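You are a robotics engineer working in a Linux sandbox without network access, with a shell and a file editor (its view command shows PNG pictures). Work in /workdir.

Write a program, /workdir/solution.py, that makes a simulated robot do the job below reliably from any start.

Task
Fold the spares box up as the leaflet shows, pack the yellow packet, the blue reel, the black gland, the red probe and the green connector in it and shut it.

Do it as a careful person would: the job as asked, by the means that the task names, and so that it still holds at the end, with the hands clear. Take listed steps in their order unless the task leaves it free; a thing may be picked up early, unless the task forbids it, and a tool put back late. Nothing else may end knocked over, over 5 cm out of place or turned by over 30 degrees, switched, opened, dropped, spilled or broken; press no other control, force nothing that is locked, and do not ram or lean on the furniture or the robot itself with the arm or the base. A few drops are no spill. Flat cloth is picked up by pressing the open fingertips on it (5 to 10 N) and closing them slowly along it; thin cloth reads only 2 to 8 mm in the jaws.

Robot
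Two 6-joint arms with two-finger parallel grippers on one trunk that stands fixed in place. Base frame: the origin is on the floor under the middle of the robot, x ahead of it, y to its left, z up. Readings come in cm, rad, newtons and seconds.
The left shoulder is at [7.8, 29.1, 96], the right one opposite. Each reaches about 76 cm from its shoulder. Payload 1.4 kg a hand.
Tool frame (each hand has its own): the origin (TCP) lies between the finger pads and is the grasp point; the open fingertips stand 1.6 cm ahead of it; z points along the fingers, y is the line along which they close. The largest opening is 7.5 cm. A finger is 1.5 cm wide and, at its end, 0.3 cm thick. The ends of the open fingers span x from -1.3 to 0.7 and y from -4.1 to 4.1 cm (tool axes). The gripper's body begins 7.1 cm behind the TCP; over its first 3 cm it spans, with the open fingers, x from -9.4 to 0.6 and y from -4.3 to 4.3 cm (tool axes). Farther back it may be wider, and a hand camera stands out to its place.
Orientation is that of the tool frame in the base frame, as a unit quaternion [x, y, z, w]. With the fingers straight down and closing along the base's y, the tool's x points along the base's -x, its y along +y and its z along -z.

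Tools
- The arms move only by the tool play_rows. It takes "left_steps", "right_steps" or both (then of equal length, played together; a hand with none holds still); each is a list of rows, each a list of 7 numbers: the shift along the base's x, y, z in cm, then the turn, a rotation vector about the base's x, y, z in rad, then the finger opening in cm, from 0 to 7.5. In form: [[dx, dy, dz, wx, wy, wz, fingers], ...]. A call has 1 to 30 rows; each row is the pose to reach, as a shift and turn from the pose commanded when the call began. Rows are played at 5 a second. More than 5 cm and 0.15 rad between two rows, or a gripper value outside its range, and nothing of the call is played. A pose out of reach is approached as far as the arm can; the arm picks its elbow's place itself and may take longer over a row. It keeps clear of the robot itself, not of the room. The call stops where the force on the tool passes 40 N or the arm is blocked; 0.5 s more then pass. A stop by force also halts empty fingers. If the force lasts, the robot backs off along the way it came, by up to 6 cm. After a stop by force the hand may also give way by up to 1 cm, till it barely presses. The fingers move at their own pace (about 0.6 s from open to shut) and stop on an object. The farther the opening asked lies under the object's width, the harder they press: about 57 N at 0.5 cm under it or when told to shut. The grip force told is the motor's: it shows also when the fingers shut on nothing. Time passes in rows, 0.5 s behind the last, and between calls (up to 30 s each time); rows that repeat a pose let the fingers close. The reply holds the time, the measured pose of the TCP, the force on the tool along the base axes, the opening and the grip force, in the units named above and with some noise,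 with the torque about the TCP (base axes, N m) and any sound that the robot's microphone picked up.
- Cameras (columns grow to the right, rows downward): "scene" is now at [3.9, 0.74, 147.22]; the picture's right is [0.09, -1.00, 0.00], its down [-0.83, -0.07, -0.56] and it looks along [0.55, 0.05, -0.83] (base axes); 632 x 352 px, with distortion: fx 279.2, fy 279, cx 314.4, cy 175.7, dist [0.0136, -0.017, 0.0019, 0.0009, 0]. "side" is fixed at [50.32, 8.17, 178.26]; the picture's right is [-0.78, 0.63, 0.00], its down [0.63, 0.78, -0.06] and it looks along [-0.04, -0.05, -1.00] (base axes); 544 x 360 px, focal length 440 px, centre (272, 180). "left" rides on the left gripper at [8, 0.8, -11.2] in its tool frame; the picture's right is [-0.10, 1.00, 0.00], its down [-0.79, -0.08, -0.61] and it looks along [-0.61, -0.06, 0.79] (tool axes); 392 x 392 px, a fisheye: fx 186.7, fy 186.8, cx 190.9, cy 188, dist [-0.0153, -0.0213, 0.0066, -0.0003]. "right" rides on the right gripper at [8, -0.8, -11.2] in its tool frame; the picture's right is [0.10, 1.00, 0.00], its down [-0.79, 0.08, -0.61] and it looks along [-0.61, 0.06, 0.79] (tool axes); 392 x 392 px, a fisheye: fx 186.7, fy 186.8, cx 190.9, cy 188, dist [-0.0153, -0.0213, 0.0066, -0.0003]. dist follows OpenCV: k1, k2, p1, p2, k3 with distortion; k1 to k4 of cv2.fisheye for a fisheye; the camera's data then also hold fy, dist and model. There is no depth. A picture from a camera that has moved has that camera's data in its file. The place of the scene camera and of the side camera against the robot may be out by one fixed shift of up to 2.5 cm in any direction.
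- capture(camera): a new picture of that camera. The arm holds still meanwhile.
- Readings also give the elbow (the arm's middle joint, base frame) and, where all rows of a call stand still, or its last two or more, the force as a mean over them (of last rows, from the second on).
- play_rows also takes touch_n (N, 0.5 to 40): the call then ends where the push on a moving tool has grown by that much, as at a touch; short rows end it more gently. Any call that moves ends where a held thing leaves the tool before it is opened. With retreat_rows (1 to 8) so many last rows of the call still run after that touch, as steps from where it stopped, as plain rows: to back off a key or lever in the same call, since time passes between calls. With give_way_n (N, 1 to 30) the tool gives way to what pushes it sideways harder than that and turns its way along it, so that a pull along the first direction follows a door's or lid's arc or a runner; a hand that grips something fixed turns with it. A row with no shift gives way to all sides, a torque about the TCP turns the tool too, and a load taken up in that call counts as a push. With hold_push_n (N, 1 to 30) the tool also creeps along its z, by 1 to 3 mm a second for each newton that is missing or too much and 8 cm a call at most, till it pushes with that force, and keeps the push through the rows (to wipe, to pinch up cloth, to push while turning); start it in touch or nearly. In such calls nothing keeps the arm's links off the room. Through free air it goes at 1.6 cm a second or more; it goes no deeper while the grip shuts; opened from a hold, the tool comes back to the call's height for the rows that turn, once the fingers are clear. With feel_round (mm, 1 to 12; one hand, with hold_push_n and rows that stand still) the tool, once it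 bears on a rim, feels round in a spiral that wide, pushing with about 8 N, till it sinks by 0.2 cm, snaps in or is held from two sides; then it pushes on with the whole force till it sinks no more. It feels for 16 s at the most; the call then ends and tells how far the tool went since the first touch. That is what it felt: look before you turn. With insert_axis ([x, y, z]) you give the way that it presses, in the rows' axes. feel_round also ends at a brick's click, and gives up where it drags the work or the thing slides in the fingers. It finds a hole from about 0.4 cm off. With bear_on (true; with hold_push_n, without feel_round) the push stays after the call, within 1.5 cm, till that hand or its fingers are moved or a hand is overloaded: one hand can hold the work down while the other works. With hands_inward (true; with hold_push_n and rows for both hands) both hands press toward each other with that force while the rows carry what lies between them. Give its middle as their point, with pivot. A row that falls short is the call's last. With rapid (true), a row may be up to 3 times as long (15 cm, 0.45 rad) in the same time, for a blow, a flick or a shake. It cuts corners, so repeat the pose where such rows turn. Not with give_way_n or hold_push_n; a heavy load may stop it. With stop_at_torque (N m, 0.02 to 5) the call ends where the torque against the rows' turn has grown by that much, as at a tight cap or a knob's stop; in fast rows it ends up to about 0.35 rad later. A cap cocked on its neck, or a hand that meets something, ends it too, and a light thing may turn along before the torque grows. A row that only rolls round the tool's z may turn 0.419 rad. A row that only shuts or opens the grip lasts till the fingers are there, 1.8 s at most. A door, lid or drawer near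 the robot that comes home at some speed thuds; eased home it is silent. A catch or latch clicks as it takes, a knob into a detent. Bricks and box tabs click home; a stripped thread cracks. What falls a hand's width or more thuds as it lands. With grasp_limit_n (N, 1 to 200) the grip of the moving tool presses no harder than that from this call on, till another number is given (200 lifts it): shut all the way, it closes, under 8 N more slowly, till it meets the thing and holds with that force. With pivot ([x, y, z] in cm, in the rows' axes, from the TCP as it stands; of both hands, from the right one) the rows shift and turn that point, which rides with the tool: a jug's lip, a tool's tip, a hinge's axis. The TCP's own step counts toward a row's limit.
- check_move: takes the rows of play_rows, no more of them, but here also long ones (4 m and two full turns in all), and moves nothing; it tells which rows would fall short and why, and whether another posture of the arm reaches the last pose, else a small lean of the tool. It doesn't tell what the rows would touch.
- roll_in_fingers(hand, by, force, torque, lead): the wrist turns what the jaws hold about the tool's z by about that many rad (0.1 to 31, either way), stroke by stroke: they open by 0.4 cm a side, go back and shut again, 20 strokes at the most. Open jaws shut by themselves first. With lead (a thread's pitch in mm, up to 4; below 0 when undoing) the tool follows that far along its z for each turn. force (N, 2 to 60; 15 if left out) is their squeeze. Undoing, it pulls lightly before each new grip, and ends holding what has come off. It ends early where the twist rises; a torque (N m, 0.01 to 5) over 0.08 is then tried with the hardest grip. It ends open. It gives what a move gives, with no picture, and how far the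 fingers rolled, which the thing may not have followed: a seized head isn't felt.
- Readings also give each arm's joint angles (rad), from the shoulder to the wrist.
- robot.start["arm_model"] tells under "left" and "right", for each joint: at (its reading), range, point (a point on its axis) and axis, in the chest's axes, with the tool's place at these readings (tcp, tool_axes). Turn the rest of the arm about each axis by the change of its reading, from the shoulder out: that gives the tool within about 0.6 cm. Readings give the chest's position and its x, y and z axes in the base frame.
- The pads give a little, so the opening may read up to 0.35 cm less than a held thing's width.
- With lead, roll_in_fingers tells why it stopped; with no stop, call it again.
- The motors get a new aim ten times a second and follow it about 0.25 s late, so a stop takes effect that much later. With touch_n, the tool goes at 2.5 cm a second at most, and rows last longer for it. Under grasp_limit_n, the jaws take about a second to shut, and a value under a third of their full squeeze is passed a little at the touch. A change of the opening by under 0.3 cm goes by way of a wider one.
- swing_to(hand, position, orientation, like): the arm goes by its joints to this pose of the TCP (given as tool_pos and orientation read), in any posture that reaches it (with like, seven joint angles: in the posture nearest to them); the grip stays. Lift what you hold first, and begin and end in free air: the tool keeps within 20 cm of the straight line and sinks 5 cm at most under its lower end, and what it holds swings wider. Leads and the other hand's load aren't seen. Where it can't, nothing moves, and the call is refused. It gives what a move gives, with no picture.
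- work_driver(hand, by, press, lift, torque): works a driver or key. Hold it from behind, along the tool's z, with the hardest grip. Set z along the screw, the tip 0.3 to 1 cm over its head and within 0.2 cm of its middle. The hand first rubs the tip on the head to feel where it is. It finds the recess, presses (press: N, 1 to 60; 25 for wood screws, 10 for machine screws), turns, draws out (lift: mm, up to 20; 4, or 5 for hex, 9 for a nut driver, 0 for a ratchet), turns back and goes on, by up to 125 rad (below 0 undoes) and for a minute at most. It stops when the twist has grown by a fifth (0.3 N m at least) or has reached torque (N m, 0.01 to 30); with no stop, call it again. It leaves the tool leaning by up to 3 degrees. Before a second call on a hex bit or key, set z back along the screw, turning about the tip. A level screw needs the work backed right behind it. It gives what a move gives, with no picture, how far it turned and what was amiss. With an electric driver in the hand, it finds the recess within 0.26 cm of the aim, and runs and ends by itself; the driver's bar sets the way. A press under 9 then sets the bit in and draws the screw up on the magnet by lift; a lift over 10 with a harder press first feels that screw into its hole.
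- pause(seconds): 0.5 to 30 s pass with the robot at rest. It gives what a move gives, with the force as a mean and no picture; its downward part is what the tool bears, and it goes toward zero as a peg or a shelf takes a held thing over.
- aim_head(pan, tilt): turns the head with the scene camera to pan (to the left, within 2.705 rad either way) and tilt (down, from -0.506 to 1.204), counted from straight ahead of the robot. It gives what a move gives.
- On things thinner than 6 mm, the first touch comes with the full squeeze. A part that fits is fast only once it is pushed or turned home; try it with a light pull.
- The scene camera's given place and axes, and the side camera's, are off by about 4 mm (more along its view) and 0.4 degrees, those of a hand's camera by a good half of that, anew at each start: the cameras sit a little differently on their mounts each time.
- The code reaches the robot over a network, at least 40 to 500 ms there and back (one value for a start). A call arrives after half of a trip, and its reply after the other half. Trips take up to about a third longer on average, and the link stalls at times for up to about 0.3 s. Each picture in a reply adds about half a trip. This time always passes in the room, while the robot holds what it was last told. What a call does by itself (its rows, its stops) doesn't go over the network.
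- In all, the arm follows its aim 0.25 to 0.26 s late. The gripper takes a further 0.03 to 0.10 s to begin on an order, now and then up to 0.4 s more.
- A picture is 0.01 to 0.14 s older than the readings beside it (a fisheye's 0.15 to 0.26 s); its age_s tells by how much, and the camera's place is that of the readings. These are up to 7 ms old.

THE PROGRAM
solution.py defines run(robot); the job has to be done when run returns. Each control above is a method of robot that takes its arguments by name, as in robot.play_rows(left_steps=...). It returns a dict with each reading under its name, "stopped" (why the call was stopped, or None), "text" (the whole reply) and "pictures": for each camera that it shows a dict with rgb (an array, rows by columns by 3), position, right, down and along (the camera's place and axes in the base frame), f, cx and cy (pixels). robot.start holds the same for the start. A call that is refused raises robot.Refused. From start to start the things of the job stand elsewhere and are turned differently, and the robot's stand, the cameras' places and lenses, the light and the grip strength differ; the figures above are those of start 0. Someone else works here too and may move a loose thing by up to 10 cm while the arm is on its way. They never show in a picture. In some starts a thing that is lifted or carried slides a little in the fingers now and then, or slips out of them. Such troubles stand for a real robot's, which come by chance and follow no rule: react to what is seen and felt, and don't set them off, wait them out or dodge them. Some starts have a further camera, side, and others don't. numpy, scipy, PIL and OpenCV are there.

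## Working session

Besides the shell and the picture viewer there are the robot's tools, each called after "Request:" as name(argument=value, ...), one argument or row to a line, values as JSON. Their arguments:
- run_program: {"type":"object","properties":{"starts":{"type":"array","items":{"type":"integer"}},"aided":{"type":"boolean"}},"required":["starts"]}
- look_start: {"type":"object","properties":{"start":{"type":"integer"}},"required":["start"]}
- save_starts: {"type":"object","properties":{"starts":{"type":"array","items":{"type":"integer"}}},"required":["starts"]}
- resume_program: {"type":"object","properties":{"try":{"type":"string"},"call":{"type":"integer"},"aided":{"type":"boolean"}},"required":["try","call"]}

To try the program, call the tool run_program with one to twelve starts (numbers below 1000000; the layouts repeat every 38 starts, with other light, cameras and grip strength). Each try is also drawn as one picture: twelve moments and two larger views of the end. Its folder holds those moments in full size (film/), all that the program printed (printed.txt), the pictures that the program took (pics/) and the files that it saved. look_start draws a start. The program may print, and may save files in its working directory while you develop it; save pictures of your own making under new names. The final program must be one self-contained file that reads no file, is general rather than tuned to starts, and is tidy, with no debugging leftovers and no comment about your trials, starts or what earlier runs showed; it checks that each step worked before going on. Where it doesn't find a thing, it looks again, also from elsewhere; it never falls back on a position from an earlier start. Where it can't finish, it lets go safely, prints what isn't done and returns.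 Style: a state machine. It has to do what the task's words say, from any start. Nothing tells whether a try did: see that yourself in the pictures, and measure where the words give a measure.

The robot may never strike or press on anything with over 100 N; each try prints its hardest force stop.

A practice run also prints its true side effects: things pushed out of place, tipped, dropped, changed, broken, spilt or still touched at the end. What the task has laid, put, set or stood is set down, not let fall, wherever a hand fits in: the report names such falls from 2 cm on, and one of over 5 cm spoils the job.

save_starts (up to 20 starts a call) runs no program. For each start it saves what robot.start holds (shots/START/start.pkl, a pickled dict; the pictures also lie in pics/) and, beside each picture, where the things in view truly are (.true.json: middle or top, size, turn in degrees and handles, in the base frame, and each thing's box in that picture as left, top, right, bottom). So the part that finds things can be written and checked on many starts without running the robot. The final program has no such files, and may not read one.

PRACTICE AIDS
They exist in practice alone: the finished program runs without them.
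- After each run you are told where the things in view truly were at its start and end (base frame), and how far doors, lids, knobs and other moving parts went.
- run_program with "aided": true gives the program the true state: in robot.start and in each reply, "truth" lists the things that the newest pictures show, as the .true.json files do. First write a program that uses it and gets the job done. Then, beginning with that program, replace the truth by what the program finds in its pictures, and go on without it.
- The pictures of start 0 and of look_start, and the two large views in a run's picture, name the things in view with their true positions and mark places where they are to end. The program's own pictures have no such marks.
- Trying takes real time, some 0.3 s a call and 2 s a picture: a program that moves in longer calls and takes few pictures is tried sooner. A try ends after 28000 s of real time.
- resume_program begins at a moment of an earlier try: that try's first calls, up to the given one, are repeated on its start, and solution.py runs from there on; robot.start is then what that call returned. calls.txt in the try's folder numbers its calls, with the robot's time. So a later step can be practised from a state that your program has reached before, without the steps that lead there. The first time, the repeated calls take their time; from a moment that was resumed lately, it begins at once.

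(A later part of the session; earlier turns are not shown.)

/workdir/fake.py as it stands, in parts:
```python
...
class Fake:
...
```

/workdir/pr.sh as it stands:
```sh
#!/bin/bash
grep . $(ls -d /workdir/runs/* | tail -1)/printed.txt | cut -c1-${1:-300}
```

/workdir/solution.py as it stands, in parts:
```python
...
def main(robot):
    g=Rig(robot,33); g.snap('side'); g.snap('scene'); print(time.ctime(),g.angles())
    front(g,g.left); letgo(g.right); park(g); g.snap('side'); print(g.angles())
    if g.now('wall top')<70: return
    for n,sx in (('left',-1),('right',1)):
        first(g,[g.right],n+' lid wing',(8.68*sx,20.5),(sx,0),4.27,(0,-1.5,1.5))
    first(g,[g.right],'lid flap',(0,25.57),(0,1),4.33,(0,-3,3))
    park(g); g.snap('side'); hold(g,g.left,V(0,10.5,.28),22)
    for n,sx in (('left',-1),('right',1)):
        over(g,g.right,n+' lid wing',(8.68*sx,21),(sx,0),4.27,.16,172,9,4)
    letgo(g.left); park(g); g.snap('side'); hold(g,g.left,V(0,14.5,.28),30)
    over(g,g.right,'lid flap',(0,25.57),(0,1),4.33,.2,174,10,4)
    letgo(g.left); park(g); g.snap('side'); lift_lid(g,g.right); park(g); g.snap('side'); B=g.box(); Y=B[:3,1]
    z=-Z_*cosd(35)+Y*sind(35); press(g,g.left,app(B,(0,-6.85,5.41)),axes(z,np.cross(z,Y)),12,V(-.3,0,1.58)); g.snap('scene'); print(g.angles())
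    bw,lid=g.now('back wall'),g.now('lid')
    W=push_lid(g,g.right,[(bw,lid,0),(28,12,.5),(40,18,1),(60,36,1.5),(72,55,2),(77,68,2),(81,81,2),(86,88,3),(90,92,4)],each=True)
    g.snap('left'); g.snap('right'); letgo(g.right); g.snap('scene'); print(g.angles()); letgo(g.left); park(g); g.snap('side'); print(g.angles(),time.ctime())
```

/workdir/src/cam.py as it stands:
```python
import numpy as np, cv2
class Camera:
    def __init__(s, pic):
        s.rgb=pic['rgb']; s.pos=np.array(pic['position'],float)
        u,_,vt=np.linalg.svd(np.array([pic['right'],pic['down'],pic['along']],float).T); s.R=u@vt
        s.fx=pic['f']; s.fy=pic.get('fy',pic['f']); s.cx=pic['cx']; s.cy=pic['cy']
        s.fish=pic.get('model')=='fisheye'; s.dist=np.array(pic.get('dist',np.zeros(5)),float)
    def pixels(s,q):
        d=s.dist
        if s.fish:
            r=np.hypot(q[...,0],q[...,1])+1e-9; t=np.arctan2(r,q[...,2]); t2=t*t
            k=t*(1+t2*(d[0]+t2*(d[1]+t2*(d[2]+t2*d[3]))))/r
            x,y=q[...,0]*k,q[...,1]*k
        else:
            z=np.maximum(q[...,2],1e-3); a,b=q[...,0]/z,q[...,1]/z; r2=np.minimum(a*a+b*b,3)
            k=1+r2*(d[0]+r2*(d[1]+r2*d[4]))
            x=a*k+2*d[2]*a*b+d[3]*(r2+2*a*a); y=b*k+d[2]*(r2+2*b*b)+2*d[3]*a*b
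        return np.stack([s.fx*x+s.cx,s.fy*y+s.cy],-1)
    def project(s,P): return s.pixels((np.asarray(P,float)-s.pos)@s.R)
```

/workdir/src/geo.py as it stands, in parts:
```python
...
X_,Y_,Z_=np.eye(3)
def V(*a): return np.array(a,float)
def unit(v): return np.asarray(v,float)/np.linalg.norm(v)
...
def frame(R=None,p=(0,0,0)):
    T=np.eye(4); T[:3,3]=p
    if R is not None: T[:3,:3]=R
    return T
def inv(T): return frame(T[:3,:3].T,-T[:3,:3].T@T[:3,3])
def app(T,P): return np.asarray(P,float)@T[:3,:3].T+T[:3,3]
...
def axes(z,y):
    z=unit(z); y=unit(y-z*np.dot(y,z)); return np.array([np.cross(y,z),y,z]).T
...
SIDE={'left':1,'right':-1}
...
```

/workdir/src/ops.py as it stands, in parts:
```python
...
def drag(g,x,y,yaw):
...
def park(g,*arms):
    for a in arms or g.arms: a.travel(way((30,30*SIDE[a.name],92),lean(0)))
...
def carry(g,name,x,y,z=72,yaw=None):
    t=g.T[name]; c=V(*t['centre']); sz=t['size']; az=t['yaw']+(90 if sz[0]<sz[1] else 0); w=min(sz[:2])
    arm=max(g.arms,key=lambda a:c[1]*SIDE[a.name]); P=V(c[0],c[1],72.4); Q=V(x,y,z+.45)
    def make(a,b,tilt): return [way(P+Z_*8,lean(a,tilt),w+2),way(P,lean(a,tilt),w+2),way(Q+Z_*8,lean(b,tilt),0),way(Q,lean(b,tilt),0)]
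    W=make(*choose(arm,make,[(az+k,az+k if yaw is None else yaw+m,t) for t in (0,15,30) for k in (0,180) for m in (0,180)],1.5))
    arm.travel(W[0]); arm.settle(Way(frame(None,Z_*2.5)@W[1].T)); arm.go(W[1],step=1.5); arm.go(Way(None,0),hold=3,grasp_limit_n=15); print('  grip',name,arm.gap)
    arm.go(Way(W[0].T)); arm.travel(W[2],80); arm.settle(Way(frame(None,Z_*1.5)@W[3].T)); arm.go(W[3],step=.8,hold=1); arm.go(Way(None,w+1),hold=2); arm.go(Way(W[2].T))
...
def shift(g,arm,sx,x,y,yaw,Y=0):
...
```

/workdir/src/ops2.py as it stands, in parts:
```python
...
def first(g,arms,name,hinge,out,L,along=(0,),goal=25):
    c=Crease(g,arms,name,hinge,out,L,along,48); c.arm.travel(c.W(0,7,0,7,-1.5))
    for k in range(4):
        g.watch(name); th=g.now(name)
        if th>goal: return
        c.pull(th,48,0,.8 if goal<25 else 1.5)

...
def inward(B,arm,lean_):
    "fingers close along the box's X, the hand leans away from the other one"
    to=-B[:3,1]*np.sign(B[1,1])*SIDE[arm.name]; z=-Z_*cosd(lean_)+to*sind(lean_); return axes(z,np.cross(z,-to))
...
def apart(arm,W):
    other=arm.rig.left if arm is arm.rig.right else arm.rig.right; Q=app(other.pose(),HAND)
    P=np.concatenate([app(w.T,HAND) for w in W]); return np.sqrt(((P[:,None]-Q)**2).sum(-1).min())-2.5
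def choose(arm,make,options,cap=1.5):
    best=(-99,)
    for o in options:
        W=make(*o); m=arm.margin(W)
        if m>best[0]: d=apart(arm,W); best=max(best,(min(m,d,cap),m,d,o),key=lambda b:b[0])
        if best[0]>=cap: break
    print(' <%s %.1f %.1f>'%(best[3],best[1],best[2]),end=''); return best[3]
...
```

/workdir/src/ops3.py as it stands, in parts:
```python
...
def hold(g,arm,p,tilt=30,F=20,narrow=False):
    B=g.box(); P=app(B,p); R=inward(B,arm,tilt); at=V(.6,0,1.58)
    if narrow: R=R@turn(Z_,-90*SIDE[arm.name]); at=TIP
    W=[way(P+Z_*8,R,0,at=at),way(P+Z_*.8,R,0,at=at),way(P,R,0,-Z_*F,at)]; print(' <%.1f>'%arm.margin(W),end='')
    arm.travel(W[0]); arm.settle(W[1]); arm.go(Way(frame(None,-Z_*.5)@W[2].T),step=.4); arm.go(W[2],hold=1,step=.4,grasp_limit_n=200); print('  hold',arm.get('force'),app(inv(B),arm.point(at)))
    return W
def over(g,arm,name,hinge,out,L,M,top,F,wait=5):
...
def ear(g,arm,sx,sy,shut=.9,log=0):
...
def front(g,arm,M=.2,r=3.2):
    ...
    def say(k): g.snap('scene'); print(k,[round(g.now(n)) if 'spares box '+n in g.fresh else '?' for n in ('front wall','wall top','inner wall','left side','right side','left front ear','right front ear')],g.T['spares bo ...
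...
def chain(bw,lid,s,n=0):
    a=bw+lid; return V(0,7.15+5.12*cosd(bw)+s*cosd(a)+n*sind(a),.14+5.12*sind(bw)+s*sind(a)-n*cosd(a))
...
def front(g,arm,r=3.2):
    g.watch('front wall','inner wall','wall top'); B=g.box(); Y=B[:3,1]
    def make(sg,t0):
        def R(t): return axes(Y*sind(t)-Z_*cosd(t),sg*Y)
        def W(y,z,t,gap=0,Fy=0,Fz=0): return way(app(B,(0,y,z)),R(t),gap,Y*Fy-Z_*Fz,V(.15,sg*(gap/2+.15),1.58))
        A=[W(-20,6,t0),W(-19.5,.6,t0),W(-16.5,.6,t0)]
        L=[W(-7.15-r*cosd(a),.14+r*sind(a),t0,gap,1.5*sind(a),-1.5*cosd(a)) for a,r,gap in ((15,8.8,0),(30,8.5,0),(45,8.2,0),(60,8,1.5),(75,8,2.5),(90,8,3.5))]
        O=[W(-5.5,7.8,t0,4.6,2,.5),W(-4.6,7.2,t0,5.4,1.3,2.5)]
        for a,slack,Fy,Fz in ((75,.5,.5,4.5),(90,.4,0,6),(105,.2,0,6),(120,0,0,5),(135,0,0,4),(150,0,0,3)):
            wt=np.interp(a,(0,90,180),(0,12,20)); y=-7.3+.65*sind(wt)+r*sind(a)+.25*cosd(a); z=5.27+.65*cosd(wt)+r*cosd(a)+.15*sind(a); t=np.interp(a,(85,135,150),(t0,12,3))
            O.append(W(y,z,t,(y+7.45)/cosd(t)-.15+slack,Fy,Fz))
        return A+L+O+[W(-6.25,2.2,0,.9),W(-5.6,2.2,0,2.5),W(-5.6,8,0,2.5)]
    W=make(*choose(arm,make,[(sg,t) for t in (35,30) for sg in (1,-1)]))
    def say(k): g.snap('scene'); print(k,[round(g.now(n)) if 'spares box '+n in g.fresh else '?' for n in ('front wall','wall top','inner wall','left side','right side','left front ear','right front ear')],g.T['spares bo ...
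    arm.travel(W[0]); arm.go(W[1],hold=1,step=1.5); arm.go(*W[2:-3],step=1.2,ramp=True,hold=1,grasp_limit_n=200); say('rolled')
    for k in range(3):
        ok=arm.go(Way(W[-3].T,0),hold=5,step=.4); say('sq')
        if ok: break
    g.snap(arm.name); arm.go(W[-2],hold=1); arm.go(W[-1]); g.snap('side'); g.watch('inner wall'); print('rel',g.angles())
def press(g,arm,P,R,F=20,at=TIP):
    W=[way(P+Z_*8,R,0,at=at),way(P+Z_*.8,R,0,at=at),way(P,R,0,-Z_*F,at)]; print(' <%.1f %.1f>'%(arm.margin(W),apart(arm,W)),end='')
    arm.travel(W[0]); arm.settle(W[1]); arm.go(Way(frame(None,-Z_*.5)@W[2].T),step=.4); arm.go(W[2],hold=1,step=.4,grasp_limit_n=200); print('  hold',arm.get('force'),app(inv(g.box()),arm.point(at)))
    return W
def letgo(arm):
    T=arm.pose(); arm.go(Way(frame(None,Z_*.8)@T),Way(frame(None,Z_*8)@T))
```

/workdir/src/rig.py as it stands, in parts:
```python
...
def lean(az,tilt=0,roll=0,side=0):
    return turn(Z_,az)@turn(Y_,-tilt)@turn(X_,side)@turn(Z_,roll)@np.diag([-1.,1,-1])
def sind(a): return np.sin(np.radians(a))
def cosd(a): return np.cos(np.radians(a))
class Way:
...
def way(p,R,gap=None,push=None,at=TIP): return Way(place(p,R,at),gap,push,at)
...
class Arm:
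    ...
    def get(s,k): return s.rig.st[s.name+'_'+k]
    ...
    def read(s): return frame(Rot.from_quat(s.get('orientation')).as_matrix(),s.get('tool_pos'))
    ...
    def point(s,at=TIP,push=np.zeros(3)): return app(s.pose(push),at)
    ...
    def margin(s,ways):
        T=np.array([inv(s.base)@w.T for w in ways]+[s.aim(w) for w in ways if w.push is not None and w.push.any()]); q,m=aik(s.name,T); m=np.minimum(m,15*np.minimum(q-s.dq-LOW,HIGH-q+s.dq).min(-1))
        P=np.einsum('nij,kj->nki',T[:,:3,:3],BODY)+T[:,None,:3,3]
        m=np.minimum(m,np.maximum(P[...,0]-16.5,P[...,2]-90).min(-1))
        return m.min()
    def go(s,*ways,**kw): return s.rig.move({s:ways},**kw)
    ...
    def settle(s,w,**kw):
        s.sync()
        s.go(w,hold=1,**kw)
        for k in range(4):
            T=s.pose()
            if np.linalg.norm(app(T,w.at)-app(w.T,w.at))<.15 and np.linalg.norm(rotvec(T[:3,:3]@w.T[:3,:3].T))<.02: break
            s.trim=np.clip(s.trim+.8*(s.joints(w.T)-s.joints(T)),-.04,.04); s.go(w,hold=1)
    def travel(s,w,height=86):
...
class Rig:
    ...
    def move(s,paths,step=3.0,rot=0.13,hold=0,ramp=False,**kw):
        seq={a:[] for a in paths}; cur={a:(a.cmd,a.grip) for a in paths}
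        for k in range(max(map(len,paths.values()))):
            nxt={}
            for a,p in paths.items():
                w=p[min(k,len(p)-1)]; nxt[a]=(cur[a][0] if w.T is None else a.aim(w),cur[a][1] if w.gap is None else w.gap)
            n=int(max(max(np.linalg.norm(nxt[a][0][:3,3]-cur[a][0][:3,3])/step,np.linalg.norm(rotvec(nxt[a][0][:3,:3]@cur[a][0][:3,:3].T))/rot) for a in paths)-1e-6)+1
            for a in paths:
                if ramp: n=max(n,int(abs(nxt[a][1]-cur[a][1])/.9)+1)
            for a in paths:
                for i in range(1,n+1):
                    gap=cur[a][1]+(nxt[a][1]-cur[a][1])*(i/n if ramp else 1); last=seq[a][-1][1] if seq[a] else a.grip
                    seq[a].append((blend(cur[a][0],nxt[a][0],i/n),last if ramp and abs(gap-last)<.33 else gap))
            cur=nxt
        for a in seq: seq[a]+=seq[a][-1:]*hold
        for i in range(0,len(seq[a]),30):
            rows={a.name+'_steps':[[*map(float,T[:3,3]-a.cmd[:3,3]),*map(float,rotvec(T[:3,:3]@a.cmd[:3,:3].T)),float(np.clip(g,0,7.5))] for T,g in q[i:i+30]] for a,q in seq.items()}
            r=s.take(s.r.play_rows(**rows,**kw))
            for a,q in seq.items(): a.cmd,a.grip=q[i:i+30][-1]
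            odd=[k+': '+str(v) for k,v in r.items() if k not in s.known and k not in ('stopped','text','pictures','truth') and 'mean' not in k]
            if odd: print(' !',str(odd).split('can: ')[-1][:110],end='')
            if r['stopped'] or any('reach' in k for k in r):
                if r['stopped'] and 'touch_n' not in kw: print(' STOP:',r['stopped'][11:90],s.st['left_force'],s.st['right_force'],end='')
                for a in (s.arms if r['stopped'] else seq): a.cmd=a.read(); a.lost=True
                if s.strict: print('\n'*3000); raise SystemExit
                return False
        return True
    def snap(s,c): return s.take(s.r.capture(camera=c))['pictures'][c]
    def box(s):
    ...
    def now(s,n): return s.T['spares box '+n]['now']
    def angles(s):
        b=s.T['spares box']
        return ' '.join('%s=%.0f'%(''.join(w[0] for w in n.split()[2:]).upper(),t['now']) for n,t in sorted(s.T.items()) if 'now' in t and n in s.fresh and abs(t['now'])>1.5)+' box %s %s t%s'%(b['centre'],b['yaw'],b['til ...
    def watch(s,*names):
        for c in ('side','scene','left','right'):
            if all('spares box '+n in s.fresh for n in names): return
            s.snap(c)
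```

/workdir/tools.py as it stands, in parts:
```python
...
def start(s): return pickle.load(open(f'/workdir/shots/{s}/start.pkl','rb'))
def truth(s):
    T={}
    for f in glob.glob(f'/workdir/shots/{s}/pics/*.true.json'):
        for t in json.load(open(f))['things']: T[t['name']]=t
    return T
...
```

```bash
cd /workdir && cat >> src/ops3.py <<'E'
def lift_lid(g,arm):
    g.watch('lid flap'); B=g.box()
    def make(sx,l0):
        def W(bw,lid,gap,up=0): return way(app(B,chain(bw,lid,8.7,-1.6-up)+X_*sx*(8.5-.3*(gap>0))),inward(B,arm,l0-(bw+lid)*.8),gap)
        return [W(0,0,4,6),W(0,0,4),W(0,0,0),W(10,3,0),W(22,8,0),W(42,20,0),W(16,6,0),W(16,6,4),W(16,6,4,5)]
    W=make(*choose(arm,make,[(sx,l) for l in (25,15) for sx in (1,-1)])); arm.travel(W[0]); arm.settle(W[1]); arm.go(W[2],hold=4,grasp_limit_n=15); arm.go(*W[3:6],step=2,hold=1); g.snap('side'); print('lifted',g.angles())
    arm.go(W[6],step=2); arm.go(W[7],hold=1); arm.go(W[8]); g.snap('side'); print('lid',g.angles())
def push_lid(g,arm,states,X=0,each=False,begin=True):
    B=g.box(); Y=B[:3,1]
    def make(sg):
        W=[]
        for bw,lid,F in states:
            a=bw+lid; t=np.interp(a,(30,90,180),(45,40,25)); W.append(way(app(B,X_*X+chain(bw,lid,np.interp(a,(10,60,140,180),(12,11.3,11,9.5)),np.interp(a,(10,60),(1.2,.3)))),axes(-Y*sind(t)-Z_*cosd(t),sg*Y),0,F*(-Y*sind(a)+Z_*cosd(a))))
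        return [Way(frame(None,Y*4+Z_*6)@W[0].T,0),Way(frame(None,Y*3)@W[0].T)]+W
    W=make(*choose(arm,make,[(1,),(-1,)]))
    if begin: arm.travel(W[0]); arm.go(W[1])
    for w in W[2:]:
        arm.go(w,step=2,hold=1)
        if each: g.snap('scene'); print('  ',g.angles(),arm.get('force'),app(inv(B),arm.point())-app(inv(B)@w.T,w.at))
    return W
E
sed -i 's/app(B,(0,-6.85,5.41))/app(B,(-4,-6.85,5.41))/; s/(90,92,4)\],each/(90,92,4)],2,each/' solution.py
python fake.py "(40,0,180)" "{'wall top':90,'left lid wing':30,'right lid wing':30,'lid flap':30}" | grep . | cut -c1-200 | grep -o "<[^>]*>" | tr '\n' ' '
```

```text
<(-1, 35) 8.5 48.3> <4.1> <(0, 18, -120) 2.0 7.5> <(10, 18, -60) 2.6 5.3> <4.1> <(25, 18, 90) 8.9 8.2> <(1, 25) 5.1 22.9> <2.8 30.8> <(-1,) 6.8 2.6> 
```

Request:
resume_program(
  try="053_start33",
  call=200,
  aided=true,
)

```text
start 33: the program ran to its end; ended at 421 s after 23 calls; force stops 0; side effects: none; picture: runs/054_start33/film.png
truly, at the start (base frame, cm): spares box middle [39.9, 2.1, 72.1], turned -176.0 degrees; yellow packet middle [37.2, 27.1, 73.0], turned 24.0 degrees; spares box inside top [39.9, 1.9, 72.3], turned -176.0 degrees; blue reel middle [60.2, 26.9, 72.9], turned -42.0 degrees; black gland middle [33.8, 36.4, 73.1], turned 178.0 degrees; red probe middle [52.7, -43.5, 73.0], turned 3.0 degrees; green connector middle [60.2, -18.3, 73.0], turned -63.0 degrees; surge arrester socket middle [37.0, -58.5, 74.3], turned -83.0 degrees; black plug-in fuse middle [35.0, -66.0, 73.1], turned -86.0 degrees; black fuse holder middle [50.0, -60.5, 75.1], turned -94.0 degrees; red fuse holder middle [50.0, -66.5, 75.1], turned -85.0 degrees; red plug-in fuse middle [35.0, -72.0, 73.1], turned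 -98.0 degrees; spares box right front ear middle [27.5, 11.0, 72.1], turned to -0.0 degrees (shut 90.0, open 0.0); spares box inner wall middle [38.8, 17.5, 72.1], turned to -0.0 degrees (shut 90.0, open 0.0); spares box wall top middle [39.0, 14.7, 72.1], turned to -0.0 degrees (shut 90.0, open 0.0); spares box front wall middle [39.2, 11.8, 72.1], turned to -0.0 degrees (shut 90.0, open 0.0)
truly, at the end (base frame, cm): spares box middle [40.1, 1.8, 72.2], turned 176.0 degrees; yellow packet middle [50.0, 36.1, 73.0], turned 24.0 degrees; spares box inside top [40.1, 1.6, 72.3], turned 176.0 degrees; blue reel middle [60.2, 26.9, 72.9], turned -42.0 degrees; black gland middle [33.8, 36.4, 73.1], turned 178.0 degrees; red probe middle [52.7, -43.5, 73.0], turned 3.0 degrees; green connector middle [60.2, -18.3, 73.0], turned -63.0 degrees; spares box lid flap middle [38.4, -25.8, 72.2], turned to 0.3 degrees (shut 90.0, open 0.0); spares box right lid wing middle [28.3, -16.8, 72.2], turned to 0.7 degrees (shut 90.0, open 0.0); spares box inner wall middle [40.7, 11.4, 78.8], turned to 63.1 degrees (shut 90.0, open 0.0); spares box lid middle [38.9, -17.1, 72.1], turned to -0.0 degrees (shut 90.0, open 0.0); spares box wall top middle [40.8, 12.5, 76.3], turned to 7.4 degrees (shut 90.0, open 0.0); spares box right front ear middle [34.0, 9.0, 75.0], turned to 89.2 degrees (shut 90.0, open 0.0); spares box front wall middle [40.6, 10.6, 74.1], turned to 49.1 degrees (shut 90.0, open 0.0); spares box left lid wing middle [49.5, -18.1, 72.2], turned to 0.2 degrees (shut 90.0, open 0.0); spares box right back ear middle [33.1, -4.5, 75.0], turned to 91.2 degrees (shut 90.0, open 0.0)
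truly, parts that move: spares box right front ear turns from 90 (shut) to 0 (open) degrees: -0 at the start, -26.8 to 171.5 on the way, 89.2 at the end; spares box inner wall turns from 90 (shut) to 0 (open) degrees: -0 at the start, -0 to 117 on the way, 63.1 at the end; spares box wall top turns from 90 (shut) to 0 (open) degrees: -0 at the start, -0 to 19.4 on the way, 7.4 at the end; spares box front wall turns from 90 (shut) to 0 (open) degrees: -0 at the start, -1.9 to 89.7 on the way, 49.1 at the end; spares box right lid wing turns from 90 (shut) to 0 (open) degrees: 0 at the start, 0 to 0.8 on the way, 0.7 at the end; spares box lid flap turns from 90 (shut) to 0 (open) degrees: 0 at the start, 0 to 0.4 on the way, 0.3 at the end; spares box lid turns from 90 (shut) to 0 (open) degrees: 0 at the start, -0.1 to 0.1 on the way, -0 at the end; spares box right back ear turns from 90 (shut) to 0 (open) degrees: 0 at the start, -27.1 to 172.1 on the way, 91.2 at the end
```

```bash
cd /workdir && ./pr.sh 330
```

```text
Mon Dec 21 23:11:19 2026 LBE=89 LS=80 RBE=91 RFE=92 RS=81 WT=4 box [40.1, 2.4, 72.2] 177.0 t0
 <(-1, 35) 8.9 4.5> ! ["left joints allow a turn about the tool's z of: [1.92, -2.269]"] ! ["left joints allow a turn about the tool's z of: [1.92, -2.269]"] ! ["left joints allow a turn about the tool's z of: [2.443, -1.571]"]rolled [90, 13, 109, 82, '?', 90, 90] [40.2, 2.2, 72.1] [-2.6, 2.3, 9.7] 1.93 26.2 [ 0.07 -6.1   4.6 ]
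 ! ["left joints allow a turn about the tool's z of: [1.047, -1.571]"]sq [90, 12, 117, 83, '?', 90, 90] [40.2, 2.2, 72.1] [-1.2, 1.7, 9.7] 1.66 46.8 [ 0.07 -6.19  4.56]
 ! ["left joints allow a turn about the tool's z of: [1.047, -1.571]"] ! ["left joints allow a turn about the tool's z of: [2.618, -1.571]"]rel FW=68 IW=74 LBE=89 LFE=89 LS=81 RBE=91 RFE=89 WT=8 box [40.2, 2.3, 72.1] 176.0 t0
 ! ["right joints allow a turn about the tool's z of: [3.142, -1.047]"] ! ["left joints allow a turn about the tool's z of: [2.094, -2.269]"] ! ["right joints allow a turn about the tool's z of: [2.094, -2.094]"]FW=49 IW=63 RBE=91 RFE=89 WT=7 box [40.1, 1.8, 72.2] 176.0 t0
```

```bash
cd /workdir
cat an9.py an11.py; python -c "
import pickle,numpy as np; np.set_printoptions(precision=3,suppress=True)
dq,m,b=pickle.load(open('cal/33.pkl','rb')); print({k:np.degrees(v) for k,v in dq.items()},m,b)"; ls cal; python - <<'E'
import pickle
s=pickle.load(open('/workdir/shots/0/start.pkl','rb')); print(s.keys()); print(s['text'][:1500])
E
```

```text
import sys; sys.path.insert(0,'src')
from tools import *; from blank import *; from rig import *
from scipy.optimize import least_squares
run=sys.argv[1]; st=int(sys.argv[2]); S=start(st); b=truth(st)['spares box']
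B=frame(turn(Z_,b['yaw']),(*b['centre'][:2],72)); OUT={}
for h in ('left','right'):
    k=Kin(S['arm_model'][h],frame(None,(0,0,96)))
    c=Camera(S['pictures'][h]); M=inv(frame(Rot.from_quat(S[h+'_orientation']).as_matrix(),S[h+'_tool_pos']))@frame(c.R,c.pos)
    D=[]
    for f in sorted(glob.glob('runs/%s/pics/*%s.png'%(run,h)))[1:]:
        c=Camera(pic(f)); B1,n,dg=fit_flat(c,B)
        if n<90: continue
        ok=dg['ok']&(np.abs(dg['e'])<1.2)
        P=dg['P'][ok]; uv=c.project(app(B1,P)); tg=c.project(app(B1,P+np.cross(Z_,ON[ok])*.05))-uv
        n=np.stack([tg[:,1],-tg[:,0]],1); n/=np.linalg.norm(n,axis=1)[:,None]; n*=np.sign(((c.project(app(B1,P+ON[ok]*.05))-uv)*n).sum(1))[:,None]
        T=frame(c.R,c.pos)@inv(M); q=aik(h,T)[0]
        ff=lambda d:((c.pixels(app(inv(frame(c.R,c.pos))@T@frame(expm(-d[3:6]/57.3),-d[:3])@inv(T)@B1,P))-dg['goal'][ok])*n).sum(1)+d[6]
        J=np.stack([(ff(np.eye(7)[i]*1e-3)-ff(np.zeros(7)))/1e-3 for i in range(7)],1)
        D.append(dict(q=q,T=T,true=B@inv(B1)@T,J=J,e=ff(np.zeros(7)),f=f))
    OUT[h]=(k,D); print(h,len(D),np.mean([d['e'].std() for d in D]))
pickle.dump(OUT,open('cal/views_%d.pkl'%st,'wb'))
import sys; sys.path.insert(0,'src')
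from tools import *; from rig import *
OUT=pickle.load(open('cal/views_%s.pkl'%sys.argv[1],'rb')); DQ={};MO={};BA={}
for h,(k,D) in OUT.items():
  for name,pb,pt,pl in (('base+tilt',1.5,1,1e-3),):
    a=Arm.__new__(Arm); a.kin=k; a.dq=np.zeros(6); As=[];ys=[]
    for d in D:
        T,J,P=k.fk(d['q'],True); R=T[:3,:3]; Jt=np.vstack([R.T@J[:3]/57.3,R.T@J[3:]]); E=inv(d['T'])@d['true']
        y=np.r_[E[:3,3],rotvec(E[:3,:3])*57.3]-Jt@a.error(d['q'])*57.3
        p=T[:3,3]-P[0]; Jb=np.vstack([np.c_[R.T,R.T@np.cross(X_,p)/57.3,R.T@np.cross(Y_,p)/57.3],np.c_[np.zeros((3,3)),R.T[:,:2]]])
        Jl=np.vstack([R.T@np.array([unit(P[2]-P[1]),unit(P[3]-P[2]),np.cross(J[3:,3],J[3:,4]),J[3:,1],unit(P[1]-P[0])]).T,np.zeros((3,5))])
        As.append(np.c_[d['J'][:,:6]@np.hstack([Jt,np.eye(6),Jb,Jl]),d['J'][:,6]]); ys.append(d['J'][:,:6]@y-d['e'])
    A=np.vstack(As); y=np.concatenate(ys); pr=np.r_[1,1,1,2.5,2.5,2.5,.3,.3,.4,.3,.3,.3,[pb]*3,[pt]*2,[pl]*5,1]
    x=np.linalg.solve(A.T@A+np.diag(1/pr**2),A.T@y); print(h,name,'%.3f'%(A@x-y).std(),x[:6],x[6:9],x[12:17],x[17:])
    DQ[h]=x[:6]/57.3; MO[h]=frame(expm(x[9:12]/57.3),x[6:9]); BA[h]=frame(None,P[0]+x[12:15])@frame(expm(V(x[15],x[16],0)/57.3))@frame(None,-P[0])
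pickle.dump((DQ,MO,BA),open('cal/%s.pkl'%sys.argv[1],'wb'))
{'left': array([0.068, 0.179, 0.534, 1.405, 0.695, 1.878]), 'right': array([ 0.277, -0.452, -0.115,  0.459,  1.078,  0.706])} {'left': array([[ 1.   ,  0.   , -0.   , -0.237],
       [-0.   ,  1.   , -0.001, -0.037],
       [ 0.   ,  0.001,  1.   ,  0.162],
       [ 0.   ,  0.   ,  0.   ,  1.   ]]), 'right': array([[ 1.   , -0.   , -0.003,  0.034],
       [ 0.   ,  1.   , -0.005, -0.167],
       [ 0.003,  0.005,  1.   , -0.552],
       [ 0.   ,  0.   ,  0.   ,  1.   ]])} {'left': array([[ 1.   ,  0.   , -0.021,  3.031],
       [ 0.   ,  1.   ,  0.003, -0.318],
       [ 0.021, -0.003,  1.   , -0.326],
       [ 0.   ,  0.   ,  0.   ,  1.   ]]), 'right': array([[ 1.   , -0.   , -0.003,  0.542],
       [-0.   ,  1.   , -0.007,  0.51 ],
       [ 0.003,  0.007,  1.   , -0.171],
       [ 0.   ,  0.   ,  0.   ,  1.   ]])}
2.pkl
25.pkl
33.pkl
views_25.pkl
views_33.pkl
dict_keys(['stopped', 'text', 'clock', 'left_tool_pos', 'left_orientation', 'left_force', 'left_ft_torque', 'left_finger_gap', 'left_finger_force', 'left_joint angles', 'left_elbow', 'right_tool_pos', 'right_orientation', 'right_force', 'right_ft_torque', 'right_finger_gap', 'right_finger_force', 'right_joint angles', 'right_elbow', 'chest position', 'chest axes', 'head pan, tilt', 'pictures', 'arm_model'])
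clock: 0.0
left_tool_pos: [29.01, 16.61, 100.36]
left_orientation: [0.0, 1.0, -0.002, -0.001]
left_force: [0.5, 0.1, 0.5]
left_ft_torque: [-0.02, 0.0, -0.01]
left_finger_gap: 7.51
left_finger_force: 0.0
left_joint angles: [0.452, 0.127, 0.0, 1.597, 1.417, 1.567, 0.452]
left_elbow: [10.99, 27.67, 121.92]
right_tool_pos: [27.15, -45.17, 98.22]
right_orientation: [0.001, 1.0, -0.004, -0.001]
right_force: [-0.4, 0.1, -0.1]
right_ft_torque: [0.02, 0.0, 0.0]
right_finger_gap: 7.49
right_finger_force: 0.0
right_joint angles: [-0.531, 0.091, 0.0, 1.721, 1.325, 1.58, -0.529]
right_elbow: [9.88, -32.25, 122.1]
chest position: [-0.01, 0.01, 96.0]
chest axes: [[1.0, -0.0004, 0.0], [0.0004, 1.0, 0.0], [0.0, 0.0, 1.0]]
head pan, tilt: [0.086, 0.983]
```

```bash
cd /workdir && python - <<'E'
import pickle,numpy as np
I={h:np.eye(4) for h in ('left','right')}
pickle.dump(({h:np.zeros(6) for h in I},I,I),open('cal/0.pkl','wb'))
E
cat >> src/ops3.py <<'E'
EYE=frame(axes(V(-.61,0,.79),Y_),(8,0,-11.2))
def views(g,arm,B):
    sg=SIDE[arm.name]; W=[]
    for Y,az,tilt,side,d in ((6,-30,0,0,36),(0,-60,10,20,30),(6,-95,0,0,30),(10,-100,-25,-15,30),(6,-70,-30,10,28),(6,-20,-25,-20,30),(0,10,-20,20,30),(6,55,-10,0,30),(10,60,10,-25,30),(6,10,20,0,32),(6,-30,15,-30,30),(6,-30,-10,25,26)):
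        R=lean(az*sg,tilt,0,side*sg); c=app(B,(0,Y,0)); best=None
        for k in range(12):
            p=c-R@EYE[:3,2]*d-R@EYE[:3,3]; p[2]=max(p[2],84); p+=unit(V(30,25*sg,p[2])-p)*k*1.5; w=Way(frame(R,p),7.5)
            if arm.margin([w])>1 and apart(arm,[w])>2: best=w; break
        if best: W.append(best)
    return W
def collect(g):
    out=[]; park(g); out.append(('scene',g.snap('scene'),dict(g.st,pictures=None))); B=g.box()
    for arm in g.arms:
        W=views(g,arm,B); print(arm.name,len(W))
        for w in W:
            arm.travel(w,84); arm.go(w,hold=1); out.append((arm.name,g.snap(arm.name),dict(g.st,pictures=None)))
        for Y,tilt in ((0,0),(0,30),(12,10)):
            P=app(B,(0,Y,.28)); d=P-V(6,30*SIDE[arm.name],0); R=lean(np.degrees(np.arctan2(d[1],d[0])),tilt)
            if arm.margin([way(P,R)])<.5: continue
            arm.travel(way(P+Z_*5,R,0)); arm.go(way(P+Z_*2.5,R,0),hold=1)
            for z in np.arange(2,-3.1,-.5):
                arm.go(way(P+Z_*z,R,0),hold=1); out.append(('touch',arm.name,dict(g.st,pictures=None)))
                if arm.get('force')[2]>10: break
            arm.go(way(P+Z_*5,R,0))
        park(g,arm)
    out.append(('scene',g.snap('scene'),dict(g.st,pictures=None)))
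    pickle.dump(out,open('views.pkl','wb'))
E
sed -i "s/ and 'mean' not in k\]/ and 'mean' not in k and 'allow a turn' not in k]/" src/rig.py
cat > solution.py <<'E'
import sys,os,time; sys.path.insert(0,'/workdir/src')
from ops3 import *
def run(robot):
    print(time.ctime(),os.getcwd())
    try:
        if '33' in os.getcwd()[-3:] or 'runs' not in os.getcwd(): main(robot)
        else: collect(Rig(robot,0))
    finally: print(time.ctime(),'\n'*3000)
def main(robot):
    g=Rig(robot,33); park(g)
    carry(g,'yellow packet',50,36); park(g); g.snap('side'); drag(g,38.5,6,190); park(g); g.snap('side')
    first(g,[g.left],'wall top',(0,-12.1),(0,-1),5.75,goal=14)
    for n,sx in (('left',-1),('right',1)):
        first(g,[g.left],n+' side',(9.15*sx,0),(sx,0),5.1,(0,-2,2,-4,4))
    park(g); g.snap('side')
    W=hold(g,g.right,V(0,9.5,.28)); over(g,g.left,'left side',(-9.15,-3),(-1,0),5.1,.18,155,19,8)
    g.right.go(W[1],W[0]); park(g); g.snap('side')
    W=hold(g,g.left,V(0,-9.5,.28)); over(g,g.right,'right side',(9.15,3),(1,0),5.1,.18,150,15,8)
    g.left.go(W[1],W[0]); park(g); g.snap('side'); shift(g,g.left,1,40,0,180); park(g); g.snap('side')
    W=hold(g,g.left,V(0,-10.5,.28))
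    ear(g,g.right,1,1); ear(g,g.right,-1,1)
    g.left.go(W[1],W[0]); park(g); g.snap('side')
    W=hold(g,g.right,V(0,4.5,.28))
    ear(g,g.left,-1,-1); ear(g,g.left,1,-1)
    front(g,g.left); letgo(g.right); park(g); g.snap('side'); print(g.angles())
    for n,sx in (('left',-1),('right',1)):
        first(g,[g.right],n+' lid wing',(8.68*sx,20.5),(sx,0),4.27,(0,-1.5,1.5))
    first(g,[g.right],'lid flap',(0,25.57),(0,1),4.33,(0,-3,3))
    park(g); g.snap('side'); hold(g,g.left,V(0,10.5,.28),22)
    for n,sx in (('left',-1),('right',1)):
        over(g,g.right,n+' lid wing',(8.68*sx,21),(sx,0),4.27,.16,172,9,4)
    letgo(g.left); park(g); g.snap('side'); hold(g,g.left,V(0,14.5,.28),30)
    over(g,g.right,'lid flap',(0,25.57),(0,1),4.33,.2,174,10,4)
    letgo(g.left); park(g); g.snap('side'); lift_lid(g,g.right); park(g); g.snap('side'); B=g.box(); Y=B[:3,1]
    if g.now('wall top')<70: return
    z=-Z_*cosd(35)+Y*sind(35); press(g,g.left,app(B,(-4,-6.85,5.41)),axes(z,np.cross(z,Y)),12,V(-.3,0,1.58)); g.snap('scene'); print(g.angles())
    bw,lid=g.now('back wall'),g.now('lid')
    W=push_lid(g,g.right,[(bw,lid,0),(28,12,.5),(40,18,1),(60,36,1.5),(72,55,2),(77,68,2),(81,81,2),(86,88,3),(90,92,4)],2,each=True)
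    g.snap('left'); g.snap('right'); letgo(g.right); g.snap('scene'); print(g.angles()); letgo(g.left); park(g); g.snap('side'); print(g.angles(),time.ctime())
E
python - <<'E'
import sys; sys.path.insert(0,'src')
from ops3 import *; import fake, tools
for n in (1,12,15,7,20):
    b=tools.truth(n)['spares box']; f=fake.Fake(n,(b['centre'][0],b['centre'][1],b['yaw'])); g=Rig(f,0); collect(g); print(n,b['centre'],b['yaw'],f.time)
E
rm -f views.pkl; grep -n "def front" src/ops3.py
```

```text
left 9
right 10
1 [50.7, 3.8, 72.1] 169.0 137.79999999999984
left 9
right 9
12 [50.8, 4.6, 72.1] 175.0 135.79999999999987
left 8
right 11
15 [46.5, -10.3, 72.1] -29.0 139.79999999999987
left 6
right 12
7 [38.3, -11.1, 72.1] -170.0 151.9999999999998
left 8
right 11
20 [45.8, -5.1, 72.1] 177.0 157.7999999999998
38:def front(g,arm,M=.2,r=3.2):
80:def front(g,arm,r=3.2):
```

```bash
cd /workdir && python - <<'E'
s=open('src/ops3.py').read()
s=s.replace("((75,.5,.5,4.5),(90,.4,0,6),(105,.2,0,6),(120,0,0,5),(135,0,0,4),(150,0,0,3))","((75,.5,.5,4.5),(90,.4,0,6),(105,.2,0,7.5),(120,0,0,7.5),(135,0,0,6.5),(150,0,0,5))")
s=s.replace("wt=np.interp(a,(0,90,180),(0,12,20));","wt=min(a,90);")
s=s.replace("arm.go(*W[2:-3],step=1.2,ramp=True,hold=1,grasp_limit_n=200); say('rolled')","arm.go(*W[2:10],step=1.2,ramp=True,grasp_limit_n=200)\n    for k in (10,12,14): arm.go(*W[k:k+2],step=1.2,ramp=True,hold=1); say(k)")
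open('src/ops3.py','w').write(s)
E
grep -n "for k in (10" -A3 src/ops3.py; sed -i "s/or 'runs' not in os.getcwd()/or os.getcwd()=='\/workdir'/" solution.py; python fake.py "(40,0,180)" "{'wall top':90,'left lid wing':30,'right lid wing':30,'lid flap':30}" | tail -1
```

```text
95:    for k in (10,12,14): arm.go(*W[k:k+2],step=1.2,ramp=True,hold=1); say(k)
96-    for k in range(3):
97-        ok=arm.go(Way(W[-3].T,0),hold=5,step=.4); say('sq')
98-        if ok: break
272 580.7000000000002
```

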